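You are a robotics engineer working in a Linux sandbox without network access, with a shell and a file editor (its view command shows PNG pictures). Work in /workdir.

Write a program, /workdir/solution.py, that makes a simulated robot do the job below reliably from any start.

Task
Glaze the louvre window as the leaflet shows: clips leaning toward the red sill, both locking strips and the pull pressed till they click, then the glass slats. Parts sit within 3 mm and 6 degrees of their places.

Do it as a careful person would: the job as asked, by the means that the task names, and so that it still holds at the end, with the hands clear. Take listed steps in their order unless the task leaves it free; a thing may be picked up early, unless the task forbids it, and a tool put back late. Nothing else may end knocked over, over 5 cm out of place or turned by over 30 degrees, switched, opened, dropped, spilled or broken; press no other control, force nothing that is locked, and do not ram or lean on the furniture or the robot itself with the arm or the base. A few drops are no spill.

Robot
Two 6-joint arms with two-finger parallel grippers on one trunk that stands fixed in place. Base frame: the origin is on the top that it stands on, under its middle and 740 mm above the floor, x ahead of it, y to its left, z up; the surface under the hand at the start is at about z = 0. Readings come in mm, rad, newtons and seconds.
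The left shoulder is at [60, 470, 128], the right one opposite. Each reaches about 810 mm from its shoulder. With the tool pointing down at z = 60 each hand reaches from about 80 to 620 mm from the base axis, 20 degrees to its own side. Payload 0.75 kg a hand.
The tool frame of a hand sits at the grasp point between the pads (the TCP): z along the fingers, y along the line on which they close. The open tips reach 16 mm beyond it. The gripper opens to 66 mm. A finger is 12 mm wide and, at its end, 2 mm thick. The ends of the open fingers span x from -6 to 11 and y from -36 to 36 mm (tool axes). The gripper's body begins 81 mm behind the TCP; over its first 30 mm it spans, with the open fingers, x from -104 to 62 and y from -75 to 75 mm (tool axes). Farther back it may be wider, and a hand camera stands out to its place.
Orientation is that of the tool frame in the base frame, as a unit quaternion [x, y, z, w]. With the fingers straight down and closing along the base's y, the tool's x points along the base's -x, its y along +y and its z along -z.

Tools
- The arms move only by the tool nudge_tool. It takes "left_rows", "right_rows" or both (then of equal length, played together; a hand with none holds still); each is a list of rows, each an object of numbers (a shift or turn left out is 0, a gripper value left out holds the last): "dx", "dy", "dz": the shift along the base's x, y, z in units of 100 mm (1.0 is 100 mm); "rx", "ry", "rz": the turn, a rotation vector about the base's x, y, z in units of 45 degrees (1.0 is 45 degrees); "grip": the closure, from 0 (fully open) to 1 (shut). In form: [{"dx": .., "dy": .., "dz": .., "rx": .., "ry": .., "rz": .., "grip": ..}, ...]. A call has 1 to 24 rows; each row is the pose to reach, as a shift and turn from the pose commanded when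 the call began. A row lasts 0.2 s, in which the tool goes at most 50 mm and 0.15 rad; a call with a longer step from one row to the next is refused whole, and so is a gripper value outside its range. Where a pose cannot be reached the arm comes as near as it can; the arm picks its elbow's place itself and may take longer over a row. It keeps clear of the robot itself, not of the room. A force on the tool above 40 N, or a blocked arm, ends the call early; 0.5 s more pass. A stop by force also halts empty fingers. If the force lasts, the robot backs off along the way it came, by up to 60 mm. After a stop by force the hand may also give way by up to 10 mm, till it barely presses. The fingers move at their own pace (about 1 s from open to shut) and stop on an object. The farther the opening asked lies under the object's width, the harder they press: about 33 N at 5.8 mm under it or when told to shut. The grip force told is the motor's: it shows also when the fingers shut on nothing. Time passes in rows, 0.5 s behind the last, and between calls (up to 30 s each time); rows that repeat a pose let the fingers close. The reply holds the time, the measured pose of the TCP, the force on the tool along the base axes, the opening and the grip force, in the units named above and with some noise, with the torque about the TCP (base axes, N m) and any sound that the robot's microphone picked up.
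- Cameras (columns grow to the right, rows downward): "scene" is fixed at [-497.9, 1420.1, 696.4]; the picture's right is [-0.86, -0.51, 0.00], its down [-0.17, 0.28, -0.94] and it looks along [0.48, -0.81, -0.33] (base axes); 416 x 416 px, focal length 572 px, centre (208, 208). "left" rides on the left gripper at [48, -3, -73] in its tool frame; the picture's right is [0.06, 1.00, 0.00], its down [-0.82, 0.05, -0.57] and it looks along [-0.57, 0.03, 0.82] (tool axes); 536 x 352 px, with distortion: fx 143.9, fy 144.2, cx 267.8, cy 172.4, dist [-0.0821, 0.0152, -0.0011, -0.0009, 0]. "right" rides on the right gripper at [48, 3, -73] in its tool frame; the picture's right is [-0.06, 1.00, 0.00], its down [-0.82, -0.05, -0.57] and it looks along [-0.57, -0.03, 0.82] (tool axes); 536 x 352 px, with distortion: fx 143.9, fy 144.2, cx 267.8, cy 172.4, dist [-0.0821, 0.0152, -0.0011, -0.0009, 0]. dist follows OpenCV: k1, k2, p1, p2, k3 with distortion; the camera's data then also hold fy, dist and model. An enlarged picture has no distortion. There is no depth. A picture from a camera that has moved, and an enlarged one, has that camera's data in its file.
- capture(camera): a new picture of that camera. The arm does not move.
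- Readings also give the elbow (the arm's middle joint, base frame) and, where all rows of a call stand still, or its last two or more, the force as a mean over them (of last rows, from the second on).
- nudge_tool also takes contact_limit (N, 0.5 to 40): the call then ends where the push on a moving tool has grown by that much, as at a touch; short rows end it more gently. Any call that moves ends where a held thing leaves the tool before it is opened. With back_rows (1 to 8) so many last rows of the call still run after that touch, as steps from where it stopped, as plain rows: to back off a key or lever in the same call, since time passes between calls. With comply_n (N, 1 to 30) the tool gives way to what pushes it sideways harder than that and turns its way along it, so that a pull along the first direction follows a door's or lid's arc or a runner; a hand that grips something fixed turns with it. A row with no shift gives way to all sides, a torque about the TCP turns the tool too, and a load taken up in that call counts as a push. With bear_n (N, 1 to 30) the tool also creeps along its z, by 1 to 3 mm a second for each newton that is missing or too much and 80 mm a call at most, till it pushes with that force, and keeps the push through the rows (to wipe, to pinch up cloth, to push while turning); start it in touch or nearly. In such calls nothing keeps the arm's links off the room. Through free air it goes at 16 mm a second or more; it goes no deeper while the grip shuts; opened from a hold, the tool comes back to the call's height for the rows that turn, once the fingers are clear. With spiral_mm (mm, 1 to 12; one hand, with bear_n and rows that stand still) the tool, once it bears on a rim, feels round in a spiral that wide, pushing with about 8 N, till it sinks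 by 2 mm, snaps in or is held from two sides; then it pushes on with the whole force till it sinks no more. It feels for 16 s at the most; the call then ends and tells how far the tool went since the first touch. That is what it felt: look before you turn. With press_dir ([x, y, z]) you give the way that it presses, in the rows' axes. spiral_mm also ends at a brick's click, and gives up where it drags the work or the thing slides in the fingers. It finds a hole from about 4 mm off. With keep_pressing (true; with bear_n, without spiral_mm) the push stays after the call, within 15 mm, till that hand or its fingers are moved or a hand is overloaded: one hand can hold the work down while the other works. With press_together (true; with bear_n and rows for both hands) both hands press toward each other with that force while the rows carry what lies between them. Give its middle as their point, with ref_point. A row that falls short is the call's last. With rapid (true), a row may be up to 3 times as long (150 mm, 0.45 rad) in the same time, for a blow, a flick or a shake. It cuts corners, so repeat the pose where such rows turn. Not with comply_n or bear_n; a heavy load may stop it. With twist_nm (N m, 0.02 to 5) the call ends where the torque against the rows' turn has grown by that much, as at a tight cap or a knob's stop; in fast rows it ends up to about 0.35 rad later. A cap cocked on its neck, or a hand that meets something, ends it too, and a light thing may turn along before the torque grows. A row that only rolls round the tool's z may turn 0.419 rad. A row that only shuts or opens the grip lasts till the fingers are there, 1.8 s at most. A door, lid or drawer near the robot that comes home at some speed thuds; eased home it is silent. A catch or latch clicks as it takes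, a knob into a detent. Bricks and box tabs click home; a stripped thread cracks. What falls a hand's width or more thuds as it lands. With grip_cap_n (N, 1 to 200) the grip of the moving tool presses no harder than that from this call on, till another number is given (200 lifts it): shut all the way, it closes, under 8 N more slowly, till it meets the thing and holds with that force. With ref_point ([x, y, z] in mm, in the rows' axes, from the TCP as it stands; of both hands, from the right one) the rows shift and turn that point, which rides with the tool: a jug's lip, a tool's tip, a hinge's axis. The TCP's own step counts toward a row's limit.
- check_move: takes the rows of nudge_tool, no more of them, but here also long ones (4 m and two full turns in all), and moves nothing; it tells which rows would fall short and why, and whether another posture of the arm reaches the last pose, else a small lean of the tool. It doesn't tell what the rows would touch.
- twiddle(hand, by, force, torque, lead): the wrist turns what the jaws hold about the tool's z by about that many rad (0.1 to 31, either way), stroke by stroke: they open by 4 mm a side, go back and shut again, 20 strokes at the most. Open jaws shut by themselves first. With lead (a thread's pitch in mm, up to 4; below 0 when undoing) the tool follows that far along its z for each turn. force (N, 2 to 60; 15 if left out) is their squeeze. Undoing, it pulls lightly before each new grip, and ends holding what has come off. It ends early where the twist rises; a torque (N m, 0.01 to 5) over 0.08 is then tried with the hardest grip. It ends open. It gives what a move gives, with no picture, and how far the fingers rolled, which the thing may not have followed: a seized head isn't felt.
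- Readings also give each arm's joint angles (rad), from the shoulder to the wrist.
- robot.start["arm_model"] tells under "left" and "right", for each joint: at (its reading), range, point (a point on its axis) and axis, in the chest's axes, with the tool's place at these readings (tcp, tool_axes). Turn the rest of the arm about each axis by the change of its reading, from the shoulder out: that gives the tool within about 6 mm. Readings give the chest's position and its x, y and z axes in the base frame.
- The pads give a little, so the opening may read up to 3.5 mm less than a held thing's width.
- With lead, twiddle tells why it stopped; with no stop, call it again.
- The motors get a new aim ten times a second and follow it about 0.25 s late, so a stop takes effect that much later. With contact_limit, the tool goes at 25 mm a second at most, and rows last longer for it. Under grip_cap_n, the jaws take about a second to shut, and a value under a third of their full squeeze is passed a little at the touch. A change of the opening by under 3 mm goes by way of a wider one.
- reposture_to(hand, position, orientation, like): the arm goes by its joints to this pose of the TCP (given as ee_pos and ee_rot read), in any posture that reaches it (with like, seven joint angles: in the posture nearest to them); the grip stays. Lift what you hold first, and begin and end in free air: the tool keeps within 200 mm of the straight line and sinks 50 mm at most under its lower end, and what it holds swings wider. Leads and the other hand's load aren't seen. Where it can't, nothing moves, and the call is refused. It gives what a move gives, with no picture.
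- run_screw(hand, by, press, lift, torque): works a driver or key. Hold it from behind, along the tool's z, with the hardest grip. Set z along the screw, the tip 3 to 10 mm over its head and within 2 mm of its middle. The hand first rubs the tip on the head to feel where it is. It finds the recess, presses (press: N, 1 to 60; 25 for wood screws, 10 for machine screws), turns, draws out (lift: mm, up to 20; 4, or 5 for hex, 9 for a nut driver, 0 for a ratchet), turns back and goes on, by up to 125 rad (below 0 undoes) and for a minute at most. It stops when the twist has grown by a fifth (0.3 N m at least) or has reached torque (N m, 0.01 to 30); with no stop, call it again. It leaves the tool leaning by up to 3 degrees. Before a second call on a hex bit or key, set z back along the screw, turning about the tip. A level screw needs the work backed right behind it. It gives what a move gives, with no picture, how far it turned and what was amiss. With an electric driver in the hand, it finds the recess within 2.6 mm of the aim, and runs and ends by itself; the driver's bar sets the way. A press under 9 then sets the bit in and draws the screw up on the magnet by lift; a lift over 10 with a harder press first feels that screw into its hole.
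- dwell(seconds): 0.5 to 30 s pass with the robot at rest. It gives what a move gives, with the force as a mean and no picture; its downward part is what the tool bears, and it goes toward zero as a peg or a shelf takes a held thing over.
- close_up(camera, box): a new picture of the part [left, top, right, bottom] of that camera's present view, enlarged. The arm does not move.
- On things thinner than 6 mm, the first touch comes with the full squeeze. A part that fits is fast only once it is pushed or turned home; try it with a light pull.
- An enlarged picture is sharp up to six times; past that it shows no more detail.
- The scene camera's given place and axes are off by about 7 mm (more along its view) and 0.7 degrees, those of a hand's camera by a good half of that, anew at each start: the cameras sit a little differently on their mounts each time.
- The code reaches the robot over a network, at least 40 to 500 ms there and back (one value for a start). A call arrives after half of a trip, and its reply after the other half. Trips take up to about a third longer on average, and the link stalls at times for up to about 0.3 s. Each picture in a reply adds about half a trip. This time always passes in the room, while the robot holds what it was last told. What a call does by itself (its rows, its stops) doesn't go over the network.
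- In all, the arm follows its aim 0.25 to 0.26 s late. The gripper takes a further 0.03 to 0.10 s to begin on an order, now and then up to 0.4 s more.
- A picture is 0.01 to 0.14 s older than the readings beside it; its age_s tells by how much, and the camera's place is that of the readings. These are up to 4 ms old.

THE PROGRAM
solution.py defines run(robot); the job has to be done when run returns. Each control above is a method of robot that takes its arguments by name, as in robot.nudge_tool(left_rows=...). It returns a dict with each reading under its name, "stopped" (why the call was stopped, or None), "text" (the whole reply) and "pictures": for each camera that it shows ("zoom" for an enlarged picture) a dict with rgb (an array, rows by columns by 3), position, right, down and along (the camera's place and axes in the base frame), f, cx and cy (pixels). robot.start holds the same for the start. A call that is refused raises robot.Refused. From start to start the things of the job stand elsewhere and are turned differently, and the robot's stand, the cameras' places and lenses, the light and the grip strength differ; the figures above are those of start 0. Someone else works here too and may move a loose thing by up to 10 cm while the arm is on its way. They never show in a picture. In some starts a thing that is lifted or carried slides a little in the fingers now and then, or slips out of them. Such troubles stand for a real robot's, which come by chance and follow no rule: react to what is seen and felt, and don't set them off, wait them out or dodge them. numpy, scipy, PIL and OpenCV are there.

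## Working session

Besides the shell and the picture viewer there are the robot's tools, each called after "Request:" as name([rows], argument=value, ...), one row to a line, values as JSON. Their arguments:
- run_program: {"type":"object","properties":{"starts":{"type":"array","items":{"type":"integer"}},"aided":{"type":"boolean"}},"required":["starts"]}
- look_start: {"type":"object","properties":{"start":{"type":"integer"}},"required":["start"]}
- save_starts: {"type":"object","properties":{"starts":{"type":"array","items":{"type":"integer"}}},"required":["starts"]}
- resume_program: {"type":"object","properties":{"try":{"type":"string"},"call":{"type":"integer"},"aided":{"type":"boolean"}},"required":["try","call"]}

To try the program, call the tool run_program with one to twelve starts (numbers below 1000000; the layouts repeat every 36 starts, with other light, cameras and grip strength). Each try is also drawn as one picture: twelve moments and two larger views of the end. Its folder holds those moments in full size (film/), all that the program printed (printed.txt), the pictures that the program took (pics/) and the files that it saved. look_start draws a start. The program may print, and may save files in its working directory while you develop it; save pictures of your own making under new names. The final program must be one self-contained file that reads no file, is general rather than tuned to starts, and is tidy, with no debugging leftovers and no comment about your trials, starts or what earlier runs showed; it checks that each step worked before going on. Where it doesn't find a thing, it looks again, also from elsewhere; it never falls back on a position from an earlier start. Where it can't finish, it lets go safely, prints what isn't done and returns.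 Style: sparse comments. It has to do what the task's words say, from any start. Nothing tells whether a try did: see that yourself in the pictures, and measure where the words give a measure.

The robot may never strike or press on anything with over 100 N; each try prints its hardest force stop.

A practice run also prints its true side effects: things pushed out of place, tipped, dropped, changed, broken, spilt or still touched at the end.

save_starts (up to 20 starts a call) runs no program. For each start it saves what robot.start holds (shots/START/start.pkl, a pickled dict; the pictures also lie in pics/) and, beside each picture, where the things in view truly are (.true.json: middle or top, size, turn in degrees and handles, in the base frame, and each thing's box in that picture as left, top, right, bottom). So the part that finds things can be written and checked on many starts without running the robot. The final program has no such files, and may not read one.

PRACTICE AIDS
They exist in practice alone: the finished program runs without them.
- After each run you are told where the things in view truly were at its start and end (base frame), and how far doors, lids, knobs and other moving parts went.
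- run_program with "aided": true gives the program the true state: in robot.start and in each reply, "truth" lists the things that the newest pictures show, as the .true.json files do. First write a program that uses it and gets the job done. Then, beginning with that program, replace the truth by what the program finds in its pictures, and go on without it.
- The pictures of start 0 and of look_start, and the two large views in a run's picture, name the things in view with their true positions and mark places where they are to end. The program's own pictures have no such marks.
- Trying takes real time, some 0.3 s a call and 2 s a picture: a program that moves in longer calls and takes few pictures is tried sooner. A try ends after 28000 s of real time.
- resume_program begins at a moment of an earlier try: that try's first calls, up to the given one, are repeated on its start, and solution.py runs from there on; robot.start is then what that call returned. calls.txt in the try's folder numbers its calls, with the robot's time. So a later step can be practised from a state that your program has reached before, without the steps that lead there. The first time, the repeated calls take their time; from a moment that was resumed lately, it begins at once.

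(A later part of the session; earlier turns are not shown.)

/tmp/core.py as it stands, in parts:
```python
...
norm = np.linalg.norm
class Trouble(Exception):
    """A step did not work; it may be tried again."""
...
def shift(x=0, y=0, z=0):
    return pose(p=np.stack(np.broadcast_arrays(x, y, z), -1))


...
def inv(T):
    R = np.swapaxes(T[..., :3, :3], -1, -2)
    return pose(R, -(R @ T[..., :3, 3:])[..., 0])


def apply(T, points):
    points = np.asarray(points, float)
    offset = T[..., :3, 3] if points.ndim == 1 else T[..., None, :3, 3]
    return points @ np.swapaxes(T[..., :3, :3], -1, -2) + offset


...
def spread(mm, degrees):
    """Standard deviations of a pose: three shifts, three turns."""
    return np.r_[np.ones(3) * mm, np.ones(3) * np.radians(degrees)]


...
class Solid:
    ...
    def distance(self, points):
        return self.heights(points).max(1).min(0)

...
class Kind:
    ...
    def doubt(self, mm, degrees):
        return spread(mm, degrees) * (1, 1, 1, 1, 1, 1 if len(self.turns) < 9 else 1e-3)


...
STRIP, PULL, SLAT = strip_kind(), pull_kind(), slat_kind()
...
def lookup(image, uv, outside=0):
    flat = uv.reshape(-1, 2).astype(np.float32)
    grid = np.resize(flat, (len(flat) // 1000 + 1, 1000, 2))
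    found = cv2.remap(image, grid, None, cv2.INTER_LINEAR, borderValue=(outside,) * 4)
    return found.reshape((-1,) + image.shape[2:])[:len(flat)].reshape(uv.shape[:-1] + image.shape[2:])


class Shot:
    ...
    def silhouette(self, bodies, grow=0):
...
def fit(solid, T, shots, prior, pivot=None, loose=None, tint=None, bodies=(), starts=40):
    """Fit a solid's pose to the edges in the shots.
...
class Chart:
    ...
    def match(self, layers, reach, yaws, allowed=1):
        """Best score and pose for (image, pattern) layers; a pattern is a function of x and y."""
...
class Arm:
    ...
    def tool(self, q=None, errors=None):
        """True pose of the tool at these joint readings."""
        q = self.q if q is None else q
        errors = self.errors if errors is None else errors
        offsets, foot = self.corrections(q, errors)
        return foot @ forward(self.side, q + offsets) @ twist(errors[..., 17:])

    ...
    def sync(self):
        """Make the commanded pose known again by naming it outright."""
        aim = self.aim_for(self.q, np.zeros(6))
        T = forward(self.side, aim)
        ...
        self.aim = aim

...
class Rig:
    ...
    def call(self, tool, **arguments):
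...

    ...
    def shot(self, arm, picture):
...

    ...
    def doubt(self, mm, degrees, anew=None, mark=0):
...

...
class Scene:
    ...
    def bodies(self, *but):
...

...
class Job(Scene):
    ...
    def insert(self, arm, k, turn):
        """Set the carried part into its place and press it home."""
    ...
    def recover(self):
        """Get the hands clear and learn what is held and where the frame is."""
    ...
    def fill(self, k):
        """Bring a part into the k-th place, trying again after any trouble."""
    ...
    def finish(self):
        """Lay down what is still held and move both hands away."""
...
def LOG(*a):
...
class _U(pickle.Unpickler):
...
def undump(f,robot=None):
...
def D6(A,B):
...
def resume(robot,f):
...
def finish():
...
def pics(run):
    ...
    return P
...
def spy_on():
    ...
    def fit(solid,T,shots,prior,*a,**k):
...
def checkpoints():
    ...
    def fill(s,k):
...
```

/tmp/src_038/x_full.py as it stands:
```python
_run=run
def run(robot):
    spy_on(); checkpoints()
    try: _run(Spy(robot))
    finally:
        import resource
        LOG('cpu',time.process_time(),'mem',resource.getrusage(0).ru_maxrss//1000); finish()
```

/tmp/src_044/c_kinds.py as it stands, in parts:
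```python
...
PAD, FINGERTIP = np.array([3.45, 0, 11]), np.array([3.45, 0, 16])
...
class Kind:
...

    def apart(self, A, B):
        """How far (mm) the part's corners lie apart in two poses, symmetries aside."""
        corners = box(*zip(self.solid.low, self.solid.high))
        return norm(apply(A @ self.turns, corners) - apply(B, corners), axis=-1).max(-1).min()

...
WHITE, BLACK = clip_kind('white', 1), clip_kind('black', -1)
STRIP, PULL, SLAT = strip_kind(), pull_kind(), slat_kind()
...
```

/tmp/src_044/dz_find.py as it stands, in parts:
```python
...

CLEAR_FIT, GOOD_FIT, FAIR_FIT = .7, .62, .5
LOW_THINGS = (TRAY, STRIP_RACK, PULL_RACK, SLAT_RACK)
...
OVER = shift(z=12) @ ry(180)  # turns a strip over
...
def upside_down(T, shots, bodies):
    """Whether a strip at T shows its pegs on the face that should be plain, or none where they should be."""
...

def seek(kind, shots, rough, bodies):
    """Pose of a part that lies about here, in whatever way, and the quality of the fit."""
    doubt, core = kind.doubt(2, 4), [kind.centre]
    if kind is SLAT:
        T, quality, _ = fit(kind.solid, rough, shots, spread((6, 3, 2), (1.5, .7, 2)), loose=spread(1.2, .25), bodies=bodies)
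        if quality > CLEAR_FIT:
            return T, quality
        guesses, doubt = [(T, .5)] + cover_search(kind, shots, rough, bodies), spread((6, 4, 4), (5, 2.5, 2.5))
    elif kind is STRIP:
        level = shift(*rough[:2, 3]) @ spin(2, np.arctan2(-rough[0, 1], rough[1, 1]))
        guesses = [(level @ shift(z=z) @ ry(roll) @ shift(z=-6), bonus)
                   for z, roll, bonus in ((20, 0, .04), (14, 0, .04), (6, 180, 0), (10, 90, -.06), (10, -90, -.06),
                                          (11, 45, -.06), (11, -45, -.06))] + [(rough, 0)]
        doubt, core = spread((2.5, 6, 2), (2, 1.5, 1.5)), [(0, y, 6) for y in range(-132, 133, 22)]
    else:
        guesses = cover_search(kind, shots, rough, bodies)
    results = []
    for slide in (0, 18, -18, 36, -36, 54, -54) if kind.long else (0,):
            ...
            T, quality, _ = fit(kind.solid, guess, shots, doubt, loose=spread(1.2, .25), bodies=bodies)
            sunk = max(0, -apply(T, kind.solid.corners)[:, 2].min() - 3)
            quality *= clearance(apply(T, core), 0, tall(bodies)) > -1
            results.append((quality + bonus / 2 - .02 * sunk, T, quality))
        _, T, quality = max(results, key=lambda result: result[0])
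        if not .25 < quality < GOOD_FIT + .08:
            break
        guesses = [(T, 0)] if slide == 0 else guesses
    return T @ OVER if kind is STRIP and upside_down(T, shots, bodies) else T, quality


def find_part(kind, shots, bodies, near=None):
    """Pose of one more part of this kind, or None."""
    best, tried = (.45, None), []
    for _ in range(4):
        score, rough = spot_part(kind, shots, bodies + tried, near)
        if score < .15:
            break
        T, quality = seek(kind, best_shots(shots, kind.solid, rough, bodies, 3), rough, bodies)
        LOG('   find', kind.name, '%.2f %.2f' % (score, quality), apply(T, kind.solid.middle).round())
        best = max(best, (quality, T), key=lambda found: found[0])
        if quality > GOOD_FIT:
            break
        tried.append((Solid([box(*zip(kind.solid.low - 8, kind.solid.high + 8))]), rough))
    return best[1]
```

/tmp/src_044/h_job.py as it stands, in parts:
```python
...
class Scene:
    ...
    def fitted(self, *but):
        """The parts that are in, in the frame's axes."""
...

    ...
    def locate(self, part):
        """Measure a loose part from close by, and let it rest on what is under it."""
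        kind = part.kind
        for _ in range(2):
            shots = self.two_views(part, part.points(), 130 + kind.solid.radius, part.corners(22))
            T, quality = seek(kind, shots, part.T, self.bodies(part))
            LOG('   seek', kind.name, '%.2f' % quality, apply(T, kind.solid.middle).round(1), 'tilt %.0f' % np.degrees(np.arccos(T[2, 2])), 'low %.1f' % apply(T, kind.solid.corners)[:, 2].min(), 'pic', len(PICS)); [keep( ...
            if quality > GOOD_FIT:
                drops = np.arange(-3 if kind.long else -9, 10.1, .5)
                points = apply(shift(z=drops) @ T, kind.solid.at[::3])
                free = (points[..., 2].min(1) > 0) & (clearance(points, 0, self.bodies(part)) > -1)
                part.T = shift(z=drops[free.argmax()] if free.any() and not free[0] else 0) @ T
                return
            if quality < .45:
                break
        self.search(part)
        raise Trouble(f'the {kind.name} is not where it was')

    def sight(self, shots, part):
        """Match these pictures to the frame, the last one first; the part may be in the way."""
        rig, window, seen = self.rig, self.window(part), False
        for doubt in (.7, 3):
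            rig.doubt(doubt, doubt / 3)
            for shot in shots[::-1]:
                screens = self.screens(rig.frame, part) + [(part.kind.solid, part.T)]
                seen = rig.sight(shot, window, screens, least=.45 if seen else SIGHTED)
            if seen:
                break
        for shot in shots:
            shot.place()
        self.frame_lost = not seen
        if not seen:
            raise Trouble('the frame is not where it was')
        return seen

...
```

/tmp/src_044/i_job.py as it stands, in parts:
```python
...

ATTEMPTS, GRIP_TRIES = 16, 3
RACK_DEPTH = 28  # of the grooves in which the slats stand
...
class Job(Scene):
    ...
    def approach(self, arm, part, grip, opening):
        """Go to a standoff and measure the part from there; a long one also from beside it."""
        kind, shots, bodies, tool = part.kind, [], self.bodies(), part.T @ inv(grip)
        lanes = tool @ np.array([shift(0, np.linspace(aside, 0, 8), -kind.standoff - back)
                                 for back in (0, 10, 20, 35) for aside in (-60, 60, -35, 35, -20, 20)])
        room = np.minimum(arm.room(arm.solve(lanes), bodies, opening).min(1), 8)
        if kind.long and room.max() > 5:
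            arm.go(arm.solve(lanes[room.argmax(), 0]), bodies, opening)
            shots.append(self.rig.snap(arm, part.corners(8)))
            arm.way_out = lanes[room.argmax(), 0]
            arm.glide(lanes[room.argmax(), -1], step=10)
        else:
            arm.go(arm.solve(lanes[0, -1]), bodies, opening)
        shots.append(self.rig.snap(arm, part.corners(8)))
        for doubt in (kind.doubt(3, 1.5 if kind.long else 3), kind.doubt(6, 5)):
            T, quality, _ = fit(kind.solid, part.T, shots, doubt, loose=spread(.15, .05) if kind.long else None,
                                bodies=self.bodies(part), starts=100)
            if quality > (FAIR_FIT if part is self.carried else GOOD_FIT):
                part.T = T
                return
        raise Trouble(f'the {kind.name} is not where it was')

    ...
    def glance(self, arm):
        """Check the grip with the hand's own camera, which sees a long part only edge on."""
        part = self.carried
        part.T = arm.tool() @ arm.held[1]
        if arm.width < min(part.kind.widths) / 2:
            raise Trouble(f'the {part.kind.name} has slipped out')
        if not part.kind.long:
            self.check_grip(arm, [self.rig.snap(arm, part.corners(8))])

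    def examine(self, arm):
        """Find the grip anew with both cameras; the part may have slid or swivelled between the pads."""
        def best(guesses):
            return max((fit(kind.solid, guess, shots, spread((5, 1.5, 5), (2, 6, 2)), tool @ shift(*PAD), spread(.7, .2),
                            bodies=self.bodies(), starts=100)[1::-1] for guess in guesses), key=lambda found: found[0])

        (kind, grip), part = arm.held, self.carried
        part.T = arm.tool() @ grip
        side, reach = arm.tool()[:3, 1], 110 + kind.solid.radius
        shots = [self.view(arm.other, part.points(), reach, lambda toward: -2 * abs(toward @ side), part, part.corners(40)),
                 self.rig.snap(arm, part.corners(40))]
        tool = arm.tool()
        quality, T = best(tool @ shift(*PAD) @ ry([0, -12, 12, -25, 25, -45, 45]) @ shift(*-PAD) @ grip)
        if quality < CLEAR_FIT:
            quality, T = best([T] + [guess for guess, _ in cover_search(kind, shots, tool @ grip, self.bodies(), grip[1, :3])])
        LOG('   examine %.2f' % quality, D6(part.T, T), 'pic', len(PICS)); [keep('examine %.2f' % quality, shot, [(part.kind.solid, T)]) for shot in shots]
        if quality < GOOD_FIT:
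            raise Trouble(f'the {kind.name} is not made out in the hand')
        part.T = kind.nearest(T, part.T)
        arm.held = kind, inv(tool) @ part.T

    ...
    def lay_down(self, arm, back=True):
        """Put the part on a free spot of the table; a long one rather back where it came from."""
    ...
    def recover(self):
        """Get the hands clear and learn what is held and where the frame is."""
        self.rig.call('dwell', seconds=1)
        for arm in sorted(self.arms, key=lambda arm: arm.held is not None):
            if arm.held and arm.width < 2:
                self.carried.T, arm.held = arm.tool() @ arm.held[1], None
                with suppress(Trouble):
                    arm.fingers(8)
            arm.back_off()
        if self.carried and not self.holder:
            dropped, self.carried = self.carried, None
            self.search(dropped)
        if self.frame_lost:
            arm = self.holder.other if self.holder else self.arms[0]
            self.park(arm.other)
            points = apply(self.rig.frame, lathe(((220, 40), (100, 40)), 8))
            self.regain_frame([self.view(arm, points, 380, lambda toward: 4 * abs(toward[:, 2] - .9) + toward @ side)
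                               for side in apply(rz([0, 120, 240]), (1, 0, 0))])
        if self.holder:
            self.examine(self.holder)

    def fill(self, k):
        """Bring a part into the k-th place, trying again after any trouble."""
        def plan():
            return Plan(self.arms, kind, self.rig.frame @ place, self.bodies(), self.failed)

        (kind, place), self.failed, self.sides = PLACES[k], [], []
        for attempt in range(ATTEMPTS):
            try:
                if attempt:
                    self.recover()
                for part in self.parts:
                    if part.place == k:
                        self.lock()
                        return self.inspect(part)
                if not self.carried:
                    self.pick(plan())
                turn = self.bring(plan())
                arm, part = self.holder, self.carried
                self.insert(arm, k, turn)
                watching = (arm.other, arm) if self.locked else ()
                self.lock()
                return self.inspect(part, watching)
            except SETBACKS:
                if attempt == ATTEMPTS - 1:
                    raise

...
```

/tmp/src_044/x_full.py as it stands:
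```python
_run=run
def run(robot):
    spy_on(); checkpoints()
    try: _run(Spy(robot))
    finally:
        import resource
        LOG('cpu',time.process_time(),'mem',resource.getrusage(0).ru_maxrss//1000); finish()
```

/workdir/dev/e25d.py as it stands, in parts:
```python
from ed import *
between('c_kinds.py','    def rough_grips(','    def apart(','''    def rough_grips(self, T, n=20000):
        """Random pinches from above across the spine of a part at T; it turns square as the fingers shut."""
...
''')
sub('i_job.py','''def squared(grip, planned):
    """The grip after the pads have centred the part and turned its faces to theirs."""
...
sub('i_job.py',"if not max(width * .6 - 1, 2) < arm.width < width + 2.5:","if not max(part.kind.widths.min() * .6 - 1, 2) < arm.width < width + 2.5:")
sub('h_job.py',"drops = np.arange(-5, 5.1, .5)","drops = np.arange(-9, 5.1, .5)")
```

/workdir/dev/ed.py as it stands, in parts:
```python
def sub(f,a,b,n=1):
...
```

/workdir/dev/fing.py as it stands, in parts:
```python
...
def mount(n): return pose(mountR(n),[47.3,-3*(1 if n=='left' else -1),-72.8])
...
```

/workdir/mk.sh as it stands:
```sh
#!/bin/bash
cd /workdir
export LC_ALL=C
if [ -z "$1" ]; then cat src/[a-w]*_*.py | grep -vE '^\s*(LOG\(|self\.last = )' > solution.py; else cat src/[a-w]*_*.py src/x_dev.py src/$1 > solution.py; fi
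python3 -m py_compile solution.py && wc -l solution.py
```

View /workdir/v/a.png

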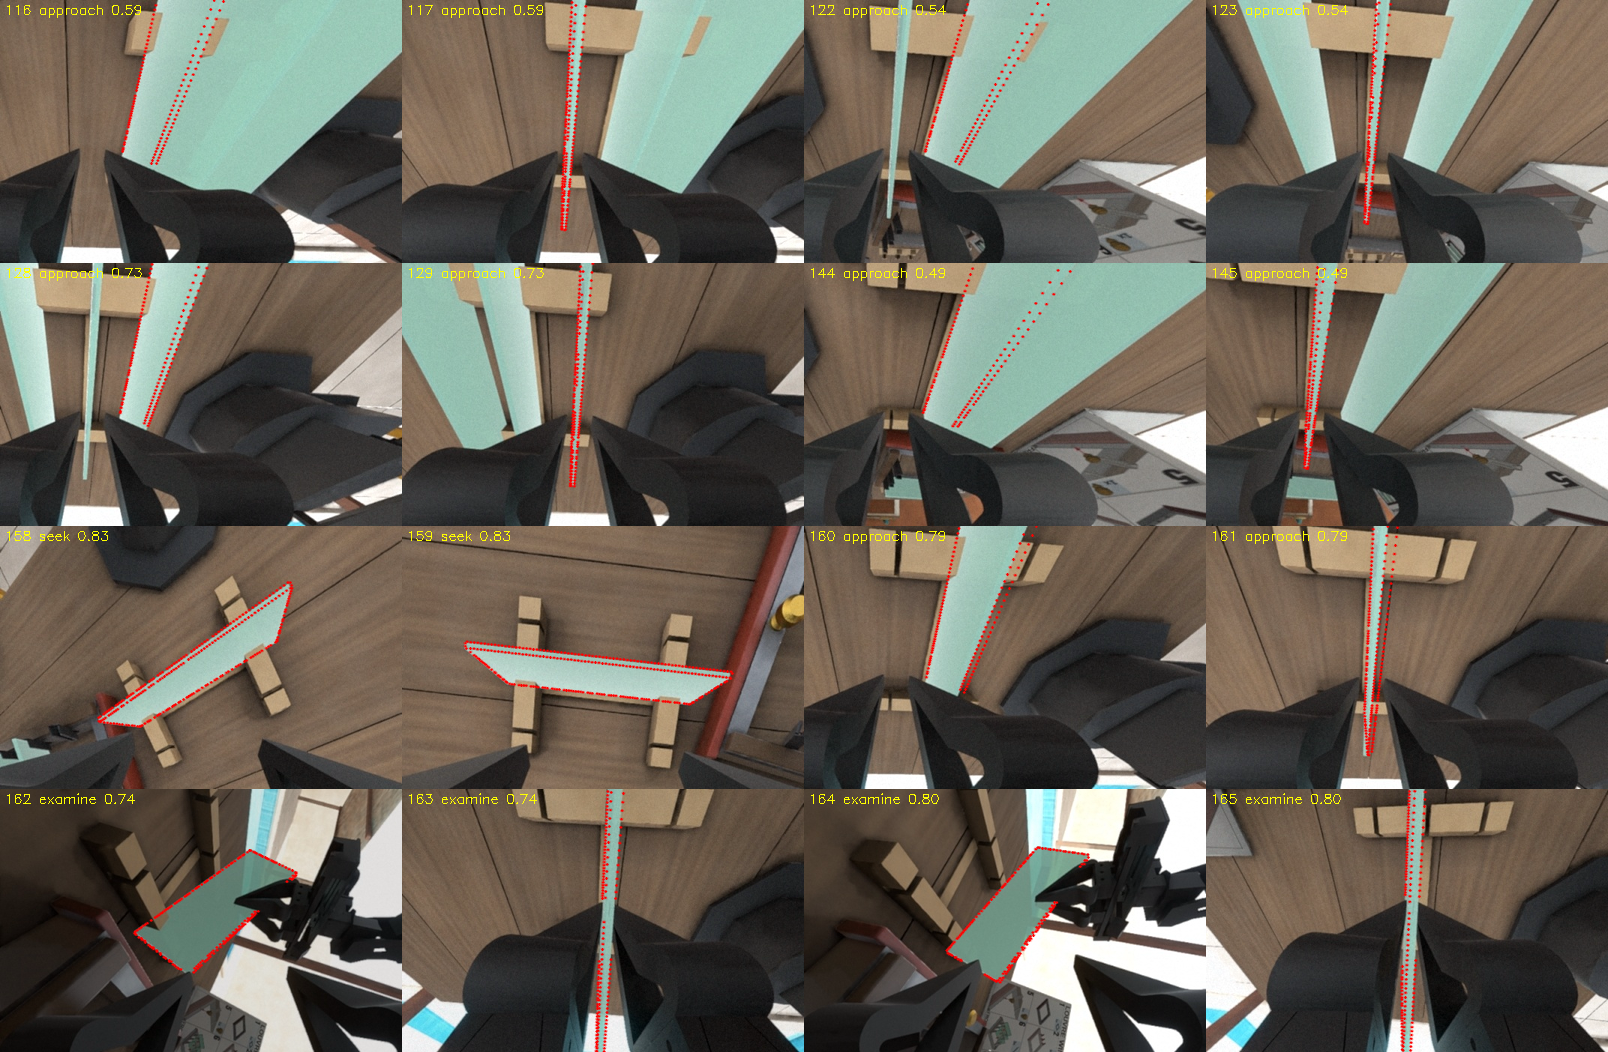

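```bash
cd /workdir; grep -B7 -A3 -E "black clip is not made out" runs/044_start199/log.txt | grep -vE '^   (sight|#[0-9]+ [lr] (settle|enter))|^> (watch|lock)' | cut -c1-130 | head -50; echo; grep -B14 -A1 -E "did not close|no free path" runs/044_start191/log.txt | grep -E '^(!!|> (fill|lay|hand)|   (seek|bring|plan|snatch|examine|width|fit))|grasp'| cut -c1-130 | head -60
```

```text
   #196 l insert w14.1 z88.2 miss [1.1 1.4 0.2] [ 0.2 -0.1  0.2] F [ 1. -2.  4.]
   fit check_grip black clip q 0.59 d [-2.11 -1.29 -2.72] [-1.29 -1.86 -0.55] pic 40
   fit check_grip black clip q 0.58 d [ 0.57  0.06 -6.21] [0.15 0.11 0.82] pic 42
!!  the black clip is not made out in the hand
   fit check_grip black clip q 0.61 d [-2.64 -0.42 -5.38] [ 0.02  0.2  -0.68] pic 44
   fit check_grip black clip q 0.61 d [-2.91  0.9  -6.1 ] [ 0.11  0.19 -0.86] pic 46
!!  the black clip is not made out in the hand
> recover #205 t514 cpu47
   #207 l back_off w14.1 z137.1 miss [-0.4  0.5  1.2] [ 0.2 -0.   0.1] F [ 3. -2. -4.]
   examine 0.67 [-1.01 -2.47 -2.78 -1.61  0.92  0.22] pic 48
--
   #215 l insert w14.1 z91.1 miss [ 0.9 -0.8  0. ] [0.1 0.1 0.2] F [ 1. -2.  3.]
   fit check_grip black clip q 0.53 d [ 2.53 -0.25 -1.78] [ 0.48 -0.62  0.02] pic 50
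   fit check_grip black clip q 0.55 d [ 2.68 -0.22 -1.89] [ 0.51 -0.69  0.15] pic 52
!!  the black clip is not made out in the hand
--
   #295 r back_off w14.1 z54.8 miss [-1.4  0.5 -5. ] [-0.3 -0.2  0.3] F [-16.  -6.  -0.]
   fit check_grip black clip q 0.64 d [-0.03  0.59  0.08] [-0.39  0.1  -0.19] pic 75
> bring #296 t730 cpu56
   bring right [ inf 5.83]
> hand_over #296 t730 cpu56 right
   fit check_grip black clip q 0.56 d [-0.1   0.75  0.1 ] [ 0.44  0.17 -0.06] pic 76
   fit check_grip black clip q 0.56 d [-0.1   0.75  0.1 ] [ 0.44  0.18 -0.09] pic 77
!!  the black clip is not made out in the hand
> recover #299 t741 cpu56
   examine 0.77 [ 0.65 -0.58 -0.39  0.1  -0.03  0.42] pic 78
> bring #304 t752 cpu57

   #81 r grasp w28.1 z15.8 miss [-0.4  0.1 -0.6] [-0.   0.2  0.2] F [1. 0. 3.]
   width 14.0 of 15.0
   fit check_grip white clip q 0.83 d [ 1.56  0.03 -1.22] [ 0.58  0.11 -0.35] pic 14
   bring right [ inf 6.39]
> hand_over #84 t194 cpu44 right
   fit check_grip white clip q 0.81 d [-0.16 -0.02  0.11] [-0.65  0.15 -0.34] pic 15
   fit approach white clip q 0.74 d [ 0.46  0.97 -0.39] [ 0.92 -0.01  0.15] pic 16
   #90 l grasp w27.3 z177.3 miss [ 0.3 -0.5  0.2] [ 0.1  0.1 -0.3] F [-9.  7. -2.]
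   #92 l grasp w27.3 z157.9 miss [-0.8 -0.4 -0.2] [-0.1 -0.2 -0.2] F [ 1. -1.  4.]
   width 13.3 of 14.0
!!  no free path for the right arm
   fit check_grip white clip q 0.83 d [ 0.5   0.19 -0.9 ] [-0.27  0.05 -0.1 ] pic 17
   #202 r grasp w28.1 z15.4 miss [ 0.1  0.4 -0.3] [ 0.1 -0.2 -0. ] F [1. 1. 4.]
   width 14.0 of 15.0
   fit check_grip black clip q 0.88 d [-0.25  0.01 -0.05] [ 0.4  -0.19  0.03] pic 44
   bring right [  inf 15.75  9.35]
> hand_over #205 t452 cpu56 right
   fit check_grip black clip q 0.86 d [-0.12  0.98 -0.32] [ 0.77 -0.07  0.03] pic 45
   fit approach black clip q 0.79 d [-0.98 -0.04 -0.59] [ 0.02  1.12 -0.72] pic 46
   #211 l grasp w26.9 z169.1 miss [ 0.6  0.4 -0. ] [0.1 0.2 0. ] F [-6. 10. -2.]
   #213 l grasp w27.3 z151.7 miss [ 1.1 -0.6  3.7] [ 0.5 -0.1 -0.4] F [-4.  8.  2.]
   #214 l grasp w26.9 z146.4 miss [-0.7  0.4 -0.6] [0.  0.  0.1] F [-0. -2.  4.]
   width 17.2 of 14.0
!!  the fingers did not close on the black clip
   examine 0.87 [ 0.08  0.17 -0.02  0.32  0.19 -0.59] pic 47
   bring right [  inf 15.74  9.43]
> hand_over #221 t485 cpu58 right
   fit check_grip black clip q 0.86 d [ 0.35 -0.22 -0.23] [-0.27 -0.26  0.05] pic 49
   fit approach black clip q 0.75 d [ 0.6  -0.58  0.54] [-0.18 -0.04 -0.55] pic 50
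   #228 l grasp w26.9 z170.9 miss [-0.1  0.5 -0.3] [ 0.1 -0.  -0.1] F [-7. 10. -2.]
   #230 l grasp w26.9 z152.6 miss [-0.8 -0.2  0. ] [-0.1 -0.3 -0.3] F [-6. 10. -1.]
   width 18.3 of 14.0
!!  the fingers did not close on the black clip
   examine 0.77 [ 0.1   0.41  0.43  0.85  0.73 -1.6 ] pic 51
   bring right [  inf 15.75  9.8 ]
> hand_over #237 t518 cpu60 right
   fit check_grip black clip q 0.91 d [ 0.34  0.29 -0.15] [ 0.4   0.21 -0.66] pic 53
   fit approach black clip q 0.64 d [-0.9  -0.49 -1.48] [-0.39  0.89 -0.86] pic 54
   #244 l grasp w26.5 z161.3 miss [ 1.  -0.4  0.2] [0.3 0.  0. ] F [-5.  9. -1.]
   #246 l grasp w26.5 z138.7 miss [ 0.3  0.4 -0.6] [ 0.   0.  -0.3] F [0. 0. 5.]
   width 17.9 of 14.0
!!  the fingers did not close on the black clip
> fill #387 t844 cpu79 6
!!  no free path for the left arm
   seek strip 0.93 [ 355.6 -305.9   13.9] tilt 1 low 3.8 pic 81
```

```bash
cd /workdir; cat > /tmp/s2.py <<'EOF'
import sys; sys.path.insert(0,'/workdir/dev')
from h import *
import re,os
_es=core.edge_samples
def es(solid,T,shot,camera,bodies,outer):
    seen,uv,n=_es(solid,T,shot,camera,bodies,outer)
    k=lookup(np.float32(shot.silhouette([b for b in bodies if b[0] is solid])),uv)<.5
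    return seen[k],uv[k],n[k]
for run in sorted(glob.glob('/workdir/runs/044_*')):
    run=os.path.basename(run); P=pics(run); k=None
    for line in open(f'/workdir/runs/{run}/log.txt'):
        m=re.match(r'== mark k(\d+)',line)
        if m: k=m[1]
        m=re.match(r'   seek slat.*pic (\d+)',line)
        if m:
            i=int(m[1]); T0=P[i][2][0][1]
            if not P[i+2][0].startswith('approach'): continue
            job,_=undump(f'/workdir/runs/{run}/k{k}.pkl')
            part=min((p for p in job.parts if p.kind is SLAT),key=lambda p:norm(p.T[:3,3]-T0[:3,3])); bodies=job.bodies(part)
            shots=[P[i+2][1],P[i+3][1]]; out=[]
            for f,deg in ((_es,1.5),(_es,.6),(es,.6)):
                core.edge_samples=f
                T,q,_=fit(SLAT.solid,T0,shots,SLAT.doubt(3,deg),loose=spread(.15,.05),bodies=bodies,starts=100)
                d=D6(T0,T); out.append('%.2f y%5.1f z%5.1f r%5.1f'%(q,d[1],d[2],d[3]))
            print(run[-3:],i,' | '.join(out))
EOF
OMP_NUM_THREADS=1 python3 /tmp/s2.py
```

```text
191 114 0.90 y -0.2 z -1.2 r  0.7 | 0.91 y -0.3 z -1.3 r  0.7 | 0.91 y -0.2 z -1.3 r  0.7
191 124 0.90 y  0.7 z -1.7 r  0.6 | 0.90 y  0.6 z -1.8 r  0.6 | 0.89 y  0.9 z  0.6 r  0.7
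191 138 0.94 y  0.4 z  0.6 r -0.3 | 0.95 y  0.3 z  0.7 r -0.3 | 0.96 y  0.3 z  0.7 r -0.3
192 122 0.88 y -0.7 z -0.2 r  0.1 | 0.88 y -0.7 z -0.3 r  0.1 | 0.88 y -0.7 z -0.3 r  0.1
192 136 0.83 y  0.3 z -2.9 r -0.3 | 0.83 y  0.3 z -2.8 r -0.3 | 0.82 y  0.5 z -3.3 r -0.3
192 148 0.73 y -0.5 z -2.2 r -0.5 | 0.73 y -0.5 z -2.2 r -0.5 | 0.75 y -0.5 z -2.2 r -0.5
195 110 0.91 y  0.3 z -1.1 r -0.4 | 0.91 y  0.3 z -1.2 r -0.4 | 0.91 y  0.3 z -1.2 r -0.4
195 120 0.81 y  0.2 z -1.0 r  0.2 | 0.81 y  0.2 z -1.1 r  0.2 | 0.80 y  0.2 z -0.9 r  0.2
195 133 0.88 y  0.7 z -1.1 r  0.2 | 0.88 y  0.7 z -1.1 r  0.1 | 0.88 y  0.7 z -1.1 r  0.1
198 106 0.86 y -0.1 z -1.5 r  0.1 | 0.86 y -0.2 z -1.6 r  0.1 | 0.86 y -0.2 z -1.6 r  0.1
198 116 0.86 y  2.3 z -3.0 r  4.1 | 0.91 y -0.6 z -3.2 r  0.5 | 0.92 y -0.6 z -3.1 r  0.5
198 126 0.91 y  1.6 z -1.6 r  0.7 | 0.91 y  1.6 z -1.6 r  0.7 | 0.92 y  1.6 z -1.6 r  0.7
199 126 0.95 y  0.5 z -1.2 r -0.1 | 0.95 y  0.5 z -1.1 r -0.1 | 0.94 y  0.5 z -1.0 r -0.1
199 140 0.89 y  0.7 z -1.5 r -0.2 | 0.90 y  0.7 z -1.5 r -0.2 | 0.88 y  0.7 z -1.3 r -0.2
199 150 0.90 y  0.6 z -0.2 r -0.0 | 0.90 y  0.6 z -0.2 r -0.0 | 0.90 y  0.6 z -0.2 r -0.0
206 114 0.59 y -0.8 z -0.8 r -0.5 | 0.58 y -0.8 z -0.9 r -0.5 | 0.65 y -0.9 z -0.6 r -0.5
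206 120 0.55 y  0.7 z -0.9 r  0.4 | 0.54 y  0.7 z -1.0 r  0.4 | 0.91 y  1.0 z  1.2 r  0.5
206 126 0.73 y -0.9 z -1.2 r -0.2 | 0.73 y -0.9 z -1.3 r -0.2 | 0.73 y -0.9 z -1.3 r -0.2
206 136 0.52 y -1.7 z -1.5 r -0.4 | 0.53 y -1.7 z -1.7 r -0.4 | 0.62 y -1.8 z -0.9 r -0.4
206 142 0.49 y  0.8 z -1.2 r  0.3 | 0.48 y  0.8 z -1.2 r  0.3 | 0.83 y  0.9 z -0.6 r  0.3
206 148 0.72 y -0.7 z -3.1 r -0.4 | 0.72 y -0.7 z -3.1 r -0.4 | 0.72 y -0.7 z -3.2 r -0.4
206 158 0.78 y  1.4 z -2.0 r -3.8 | 0.70 y -1.2 z -1.6 r -0.6 | 0.70 y -1.2 z -1.6 r -0.6
207 103 0.92 y -0.6 z -1.6 r -0.0 | 0.91 y -0.6 z -1.6 r -0.0 | 0.91 y -0.6 z -1.6 r -0.0
207 113 0.85 y  0.5 z -1.5 r -0.3 | 0.84 y  0.5 z -1.5 r -0.3 | 0.89 y -0.1 z  6.2 r -1.3
207 123 0.86 y  1.3 z -1.8 r  0.5 | 0.87 y  1.2 z -1.9 r  0.5 | 0.87 y  1.2 z -1.9 r  0.5
221 98 0.79 y  2.0 z -3.1 r  1.2 | 0.77 y  1.9 z -3.4 r  1.2 | 0.78 y  1.9 z -3.4 r  1.2
221 112 0.78 y  1.3 z -1.7 r  0.7 | 0.80 y  1.3 z -1.8 r  0.7 | 0.77 y  1.3 z -1.8 r  0.7
221 128 0.68 y -0.3 z -0.5 r -0.5 | 0.68 y -0.4 z -0.4 r -0.5 | 0.68 y -0.4 z -0.4 r -0.5
223 97 0.97 y  0.5 z -1.1 r -0.2 | 0.97 y  0.5 z -1.1 r -0.2 | 0.98 y  0.5 z -0.9 r -0.2
223 107 0.98 y -0.2 z -0.9 r -0.3 | 0.98 y -0.2 z -0.9 r -0.3 | 0.98 y -0.2 z -0.9 r -0.3
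223 117 0.99 y  0.1 z -0.0 r  0.1 | 0.99 y  0.1 z -0.0 r  0.1 | 0.99 y  0.1 z -0.0 r  0.1
```

```bash
cd /workdir; cat > /tmp/e.py <<'EOF'
import sys; sys.path.insert(0,'/workdir/dev')
from ed import *
f='dz_find.py'
sub(f,"CLEAR_FIT, GOOD_FIT, FAIR_FIT = .7, .62, .5","SURE_FIT, CLEAR_FIT, GOOD_FIT, FAIR_FIT, WEAK_FIT = .85, .7, .62, .5, .45")
sub(f,"best, tried = (.45, None), []","best, tried = (WEAK_FIT, None), []")
sub(f,"def seek(kind, shots, rough, bodies):","def seek(kind, shots, rough, bodies, again=True):")
sub(f,"level = shift(*rough[:2, 3]) @","level = shift(*apply(rough, kind.centre)[:2]) @")
sub(f,"""    return T @ OVER if kind is STRIP and upside_down(T, shots, bodies) else T, quality
""","""    if kind is STRIP and again and .25 < quality < SURE_FIT:  # try each roll anew from the better place
        return seek(kind, shots, T, bodies, False)
    return T @ OVER if kind is STRIP and upside_down(T, shots, bodies) else T, quality
""")
sub('h_job.py',"if quality < .45:\n                break","if quality < WEAK_FIT:\n                break")
sub('h_job.py',"least=.45 if seen","least=WEAK_FIT if seen")
f='c_kinds.py'
sub(f,"""    def apart(self, A, B):""",'''    def pinched(self, grip, width):
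        """Whether the part, in this grip, lies between the pads and is about as wide as they are apart."""
        between = self.solid.distance(apply(inv(grip), [PAD]))[0] < 8
        return between and (not self.spine or abs(abs(grip @ self.spine[0])[1, :2] @ self.spine[2] - width) < 6)

    def apart(self, A, B):''')
f='i_job.py'
between(f,"        for doubt in (kind.doubt(3, 1.5 if kind.long","                part.T = T\n                return\n","""        for doubt in (kind.doubt(3, {SLAT: .6, STRIP: 1.5}.get(kind, 3)), kind.doubt(6, 5)):
            T, quality, _ = fit(kind.solid, part.T, shots, doubt, loose=spread(.15, .05) if kind.long else None,
                                bodies=self.bodies(part), starts=100)
            unmoved = kind is SLAT and kind.apart(T, part.T) < 6  # its edges hardly show against another slat
            if quality > (WEAK_FIT if unmoved else FAIR_FIT if part is self.carried else GOOD_FIT):
""")
sub(f,"""        if arm.width < min(part.kind.widths) / 2:
            raise Trouble(f'the {part.kind.name} has slipped out')
""","""        if arm.width < min(part.kind.widths) / 2 or not part.kind.pinched(arm.held[1], arm.width):
            raise Trouble(f'the {part.kind.name} has slipped')
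""")
between(f,"        def best(guesses):","        (kind, grip), part = arm.held, self.carried\n        part.T = arm.tool() @ grip\n        side","""        def fitted(guess):
            T, quality, _ = fit(kind.solid, guess, shots, spread((5, 1.5, 5), (2, 6, 2)), tool @ shift(*PAD), spread(.7, .2),
                                bodies=self.bodies(), starts=100)
            return quality * kind.pinched(inv(tool) @ T, arm.width), T

        def best(guesses):
            return max(map(fitted, guesses), key=lambda found: found[0])

""")
sub(f,"""        if self.holder:
            self.examine(self.holder)
""","""        if self.holder:
            try:
                self.examine(self.holder)
            except Trouble:
                self.failures += 1
                if self.failures < GRIP_TRIES or self.carried.kind is SLAT:
                    raise
                self.lay_down(self.holder, back=False)
""")
EOF
python3 /tmp/e.py; cat > /tmp/s3.py <<'EOF'
import sys; sys.path.insert(0,'/workdir/dev')
from h import *
import re,os
for k in (WHITE,BLACK,STRIP,PULL,SLAT): print(k.name,np.mean([k.pinched(g,w-1) for g,w in zip(k.grips,k.widths)]))
def rep(T,q): return '%.2f %s tilt %.0f low %.1f'%(q,apply(T,(0,0,6)).round(),np.degrees(np.arccos(T[2,2])),apply(T,STRIP.solid.corners)[:,2].min())
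for run in sorted(glob.glob('/workdir/runs/044_*')+glob.glob('/workdir/runs/03[468]_*')):
    run=os.path.basename(run); P=None; k=None
    for line in open(f'/workdir/runs/{run}/log.txt'):
        m=re.match(r'== mark k(\d+)',line)
        if m: k=m[1]
        m=re.match(r"> locate.*'strip', (\[.*\])",line)
        if m: at=np.array(eval(m[1]))
        m=re.match(r'   seek strip (\S+) .*pic (\d+)',line)
        if m and .25<float(m[1])<.85:
            P=P or pics(run); i=int(m[2]); T0=P[i][2][0][1]
            job,_=undump(f'/workdir/runs/{run}/k{k}.pkl')
            bodies=job.bodies(*[p for p in job.parts if p.kind is STRIP and p.place is None])
            T,q=seek(STRIP,[P[i][1],P[i+1][1]],T0,bodies,False)
            print(run,i,rep(T0,float(m[1])),' -> ',rep(T,q))
EOF
OMP_NUM_THREADS=1 python3 /tmp/s3.py
```

```text
white clip 1.0
black clip 1.0
strip 1.0
pull 1.0
slat 1.0
034_start164 213 0.57 [310.  85.  10.] tilt 44 low -3.4  ->  0.00 [304.  87.  22.] tilt 2 low 6.9
034_start164 215 0.71 [302.  63.  11.] tilt 93 low -0.5  ->  0.00 [300.  65.  20.] tilt 3 low 3.9
034_start164 217 0.68 [301.  63.   8.] tilt 97 low -3.2  ->  0.00 [299.  65.  18.] tilt 1 low 1.6
036_start187 75 0.69 [ 335. -209.   19.] tilt 3 low 4.1  ->  0.71 [ 335. -209.   20.] tilt 2 low 5.2
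036_start187 91 0.60 [433. 501.   5.] tilt 175 low -2.8  ->  0.61 [435. 507.  14.] tilt 175 low 7.1
036_start187 93 0.58 [488. 486.  31.] tilt 28 low 16.9  ->  0.75 [434. 513.  16.] tilt 172 low 8.9
036_start187 95 0.80 [443. 509.  11.] tilt 93 low 0.7  ->  0.79 [439. 512.  12.] tilt 93 low 1.9
036_start187 123 0.62 [378. 645.  11.] tilt 164 low 2.2  ->  0.68 [379. 646.  10.] tilt 138 low -2.1
036_start187 125 0.76 [375. 642.   3.] tilt 177 low -5.4  ->  0.74 [375. 640.   4.] tilt 177 low -4.1
036_start187 129 0.67 [431. 590.   7.] tilt 178 low -0.5  ->  0.69 [431. 591.   5.] tilt 179 low -2.5
036_start187 133 0.62 [458. 590.   6.] tilt 88 low -5.7  ->  0.70 [454. 595.  13.] tilt 4 low -3.5
036_start187 135 0.78 [454. 598.   5.] tilt 88 low -8.1  ->  0.78 [454. 596.   7.] tilt 89 low -5.4
036_start187 139 0.77 [446. 524.   9.] tilt 90 low -1.9  ->  0.76 [446. 524.   7.] tilt 89 low -3.2
036_start187 147 0.81 [488. 587.  11.] tilt 39 low -0.9  ->  0.83 [490. 586.   7.] tilt 88 low -3.7
036_start187 151 0.83 [417. 625.   6.] tilt 89 low -6.3  ->  0.78 [417. 621.  11.] tilt 88 low -1.3
044_start195 81 0.79 [ 448. -455.    7.] tilt 180 low 0.8  ->  0.78 [ 448. -455.    6.] tilt 179 low 0.2
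044_start200 69 0.71 [144.  -2.  18.] tilt 175 low 10.5  ->  0.92 [142.  -1.  11.] tilt 45 low -0.5
044_start206 64 0.82 [ 358. -163.   20.] tilt 2 low 5.6  ->  0.81 [ 357. -163.   17.] tilt 2 low 3.1
044_start223 79 0.82 [ 249. -279.   19.] tilt 3 low -0.4  ->  0.81 [ 250. -279.   20.] tilt 3 low 0.1
```

```bash
cd /workdir; sed -n '360,372p' runs/044_start200/calls.txt; cat > src/x_tmp.py <<'EOF'
def run(robot):
    spy_on(); checkpoints()
    job=resume(robot,'/workdir/runs/044_start200/k6.pkl')
    job.rig.call('dwell',seconds=.5)
    left=job.arms[0]; part=min((p for p in job.parts if p.kind is STRIP),key=lambda p:abs(p.T[0,3]-362))
    P=pics('044_start200'); g=left.mount@inv(P[84][1].camera)@P[84][2][0][1]
    left.held,left.planned,job.carried,job.failures=(STRIP,g),g,part,2
    part.home=P[71][2][0][1]; job.failed=[]
    for a in job.arms: a.sync()
    try:
        with suppress(Trouble): job.recover()
        for k in (6,7): job.fill(k)
        job.finish(); print('done',job.rig.clicks)
    finally:
        LOG('cpu',time.process_time()); finish()
EOF
./mk.sh x_tmp.py
```

```text
360 854.2 s nudge_tool
361 854.7 s close_up
362 857.5 s nudge_tool
363 859.3 s nudge_tool
364 860.7 s nudge_tool
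365 862.9 s nudge_tool
366 865.0 s dwell
367 868.1 s nudge_tool
368 874.6 s nudge_tool
369 879.2 s nudge_tool
370 879.6 s close_up
371 880.4 s close_up
372 885.1 s dwell
2362 solution.py
```

Request:
resume_program(try="044_start200", call=367)

```text
start 200: the program ran to its end; ended at 1443 s after 219 calls; force stops 0; side effects: none; picture: runs/045_start200/film.png
truly, at the start (base frame, mm): louvre window frame middle [399.0, 92.0, 20.0], turned -89.0 degrees; slat clip middle [392.0, -173.0, 13.0], turned 69.0 degrees; slat clip middle [490.0, -308.0, 11.0], turned -7.0 degrees; slat clip middle [315.0, -381.0, 11.0], turned -108.0 degrees; slat clip middle [569.0, -401.0, 11.0], turned 37.0 degrees; slat clip middle [551.0, -263.0, 11.0], turned 3.0 degrees; slat clip middle [164.0, -309.0, 11.0], turned -136.0 degrees; glass slat middle [255.0, 415.0, 51.0], turned -90.0 degrees; glass slat middle [315.0, 415.0, 51.0], turned -90.0 degrees; glass slat middle [375.0, 415.0, 51.0], turned -90.0 degrees; locking strip middle [355.0, -108.0, 16.0], turned -90.0 degrees; locking strip middle [151.0, 173.0, 10.0], turned -150.0 degrees; brass pull middle [542.0, -169.0, 18.0], turned 28.0 degrees; leaflet middle [679.0, 81.0, 133.0], turned -90.0 degrees
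truly, at the end (base frame, mm): louvre window frame middle [402.0, 94.0, 20.0], turned -91.0 degrees; slat clip middle [489.0, 212.0, 52.0], turned -91.0 degrees; slat clip middle [339.0, 213.0, 52.0], turned -91.0 degrees; slat clip middle [414.0, 212.0, 52.0], turned -91.0 degrees; slat clip middle [412.0, -25.0, 52.0], turned -90.0 degrees; slat clip middle [487.0, -26.0, 52.0], turned -91.0 degrees; slat clip middle [337.0, -25.0, 52.0], turned -90.0 degrees; glass slat middle [255.0, 415.0, 51.0], turned -90.0 degrees; glass slat middle [315.0, 415.0, 51.0], turned -90.0 degrees; glass slat middle [375.0, 415.0, 51.0], turned -90.0 degrees; locking strip middle [409.0, 228.0, 42.0], turned 90.0 degrees; locking strip middle [407.0, -40.0, 42.0], turned 90.0 degrees; brass pull middle [542.0, -169.0, 18.0], turned 28.0 degrees
done 2
```

```bash
cd /workdir; grep -E '^(!!|END|> (hand|lay|ins|fill|search|press)|   (seek|bring|plan|snatch|examine|width|find))|fit (appr|check)' runs/045_start200/log.txt | cut -c1-120
```

```text
   examine 0.00 [-1.62 -5.9   9.72  2.52  3.96  1.01] pic 0
!!  the strip is not made out in the hand
> lay_down #289 t884 cpu5 left
> fill #294 t909 cpu5 6
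   seek strip 0.49 [144.3 137.2  11.1] tilt 178 low -2.4 pic 2
   seek strip 0.69 [149.1 127.2  29.2] tilt 173 low 3.4 pic 4
   plan 5.7 right [-0. -1.  4.] [0.   0.5  0.87] 21 34
   fit approach strip q 0.63 d [-6.27 -1.03 -0.85] [ 0.6   0.36 -0.07] pic 6
   width 11.0 of 21.0
!!  the strip has slipped
   examine 0.00 [-2.19 -0.48 -3.49  0.63 -2.1  -1.77] pic 8
!!  the strip is not made out in the hand
   examine 0.00 [ 2.63 -0.61  1.52  0.25 -1.79 -0.47] pic 10
!!  the strip is not made out in the hand
   examine 0.00 [-3.11  2.69 -1.51  0.33  3.24 -0.62] pic 12
!!  the strip is not made out in the hand
> lay_down #330 t1006 cpu19 right
   seek strip 0.94 [ 659.5 -392.5   10.8] tilt 92 low 0.2 pic 14
   plan 11.4 right [ -3. -23.   6.] [-0.97  0.26  0.  ] 12 25
   fit approach strip q 0.96 d [ 0.95 -1.1  -2.8 ] [-0.18  2.28 -0.35] pic 16
   width 11.0 of 12.0
   bring right [ inf 5.96]
> hand_over #349 t1062 cpu22 right
   fit approach strip q 0.80 d [4.05 1.64 1.36] [-1.54 -2.14 -0.06] pic 18
   width 20.1 of 21.0
   bring left [1.49]
> insert #361 t1095 cpu22 left 6
   fit check_grip strip q 0.79 d [-2.8   0.49  1.7 ] [1.51 2.09 0.03] pic 20
   fit check_grip strip q 0.85 d [-0.35  0.68 -1.2 ] [-0.07  2.72  0.11] pic 23
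> inspect #377 t1125 cpu23 ('strip', [411.0, 227.0, 40.0])
END 6 0.91 off 0.4 apart 1.9 turned 4.4 [ 0.1   0.36  0.01 -0.17  4.39  0.17] 1 pic 25
> fill #379 t1125 cpu24 7
   seek strip 0.32 [330.1 -82.2  12.1] tilt 2 low -0.2 pic 27
> search #384 t1141 cpu26 ('strip', [359.0, -81.0, 6.0])
   find strip 0.34 0.00 [316. 108.  16.]
!!  the strip is not where it was
   find strip 0.38 0.00 [307.  91.  16.]
   find strip 0.25 0.56 [433. 251.   5.]
   find strip 0.20 0.00 [430.  -5.  24.]
   find strip 0.19 0.75 [157. 176.  18.]
   seek strip 0.94 [159.1 172.7   8.3] tilt 43 low -0.4 pic 29
   plan inf
   snatch -0.9 left [ 0. 16.  6.] [-0.07  0.04 -1.  ] 24.0 36.0
   fit approach strip q 0.88 d [-0.84  0.42  1.2 ] [-0.18 -2.14  0.13] pic 31
   width 11.0 of 24.0
> lay_down #430 t1260 cpu41 left
!!  the strip had to be moved into the open
   seek strip 0.91 [153.1  69.4  11.5] tilt 91 low 1.1 pic 33
   plan 7.7 left [-3. 24.  6.] [-1. -0.  0.] 12 25
   fit approach strip q 0.93 d [-1.77  0.14 -0.58] [-0.16  1.23 -0.16] pic 35
   width 11.0 of 12.0
   bring left [ inf 6.44]
> hand_over #454 t1334 cpu44 left
   fit approach strip q 0.91 d [3.35 1.   1.2 ] [1.01 0.48 0.43] pic 37
   width 19.8 of 21.0
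   bring right [2.07]
> insert #467 t1364 cpu45 right 7
   fit check_grip strip q 0.78 d [5.   0.57 2.3 ] [-0.17  2.61  0.9 ] pic 39
   fit check_grip strip q 0.71 d [ 0.38  0.16 -1.  ] [-1.63 -0.02  0.85] pic 41
   fit check_grip strip q 0.78 d [-0.77  0.44 -0.55] [ 0.16 -1.07  1.1 ] pic 43
> press #488 t1407 cpu46 ('strip', [411.0, -40.0, 43.0])
> inspect #494 t1426 cpu46 ('strip', [411.0, -40.0, 43.0])
END 7 0.90 off 0.7 apart 1.5 turned 1.5 [-0.42  0.06 -0.54  0.15  1.53 -0.12] 2 pic 45
```

```bash
cd /workdir; cat > /tmp/e.py <<'EOF'
import sys; sys.path.insert(0,'/workdir/dev')
from ed import *
f='i_job.py'
between(f,"        if self.holder:\n            try:\n                self.examine","    def fill(self, k):",'''        if self.holder:
            self.regain_grip(self.holder)

    def regain_grip(self, arm):
        """Learn how the part sits in the hand; failing that, lay it down to take it anew."""
        try:
            self.examine(arm)
        except Trouble:
            (kind, grip), self.failures = arm.held, self.failures + 1
            if kind is SLAT or self.failures < GRIP_TRIES and kind.pinched(grip, arm.width):
                raise
            self.lay_down(arm, back=False)

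''')
sub(f,"ATTEMPTS, GRIP_TRIES = 16, 3","ATTEMPTS, GRIP_TRIES = 22, 3")
EOF
python3 /tmp/e.py; ./mk.sh; cp solution.py /tmp/clean_046.py; rm -rf /tmp/src_046; cp -r src /tmp/src_046; ./mk.sh x_full.py
```

```text
2234 solution.py
2358 solution.py
```

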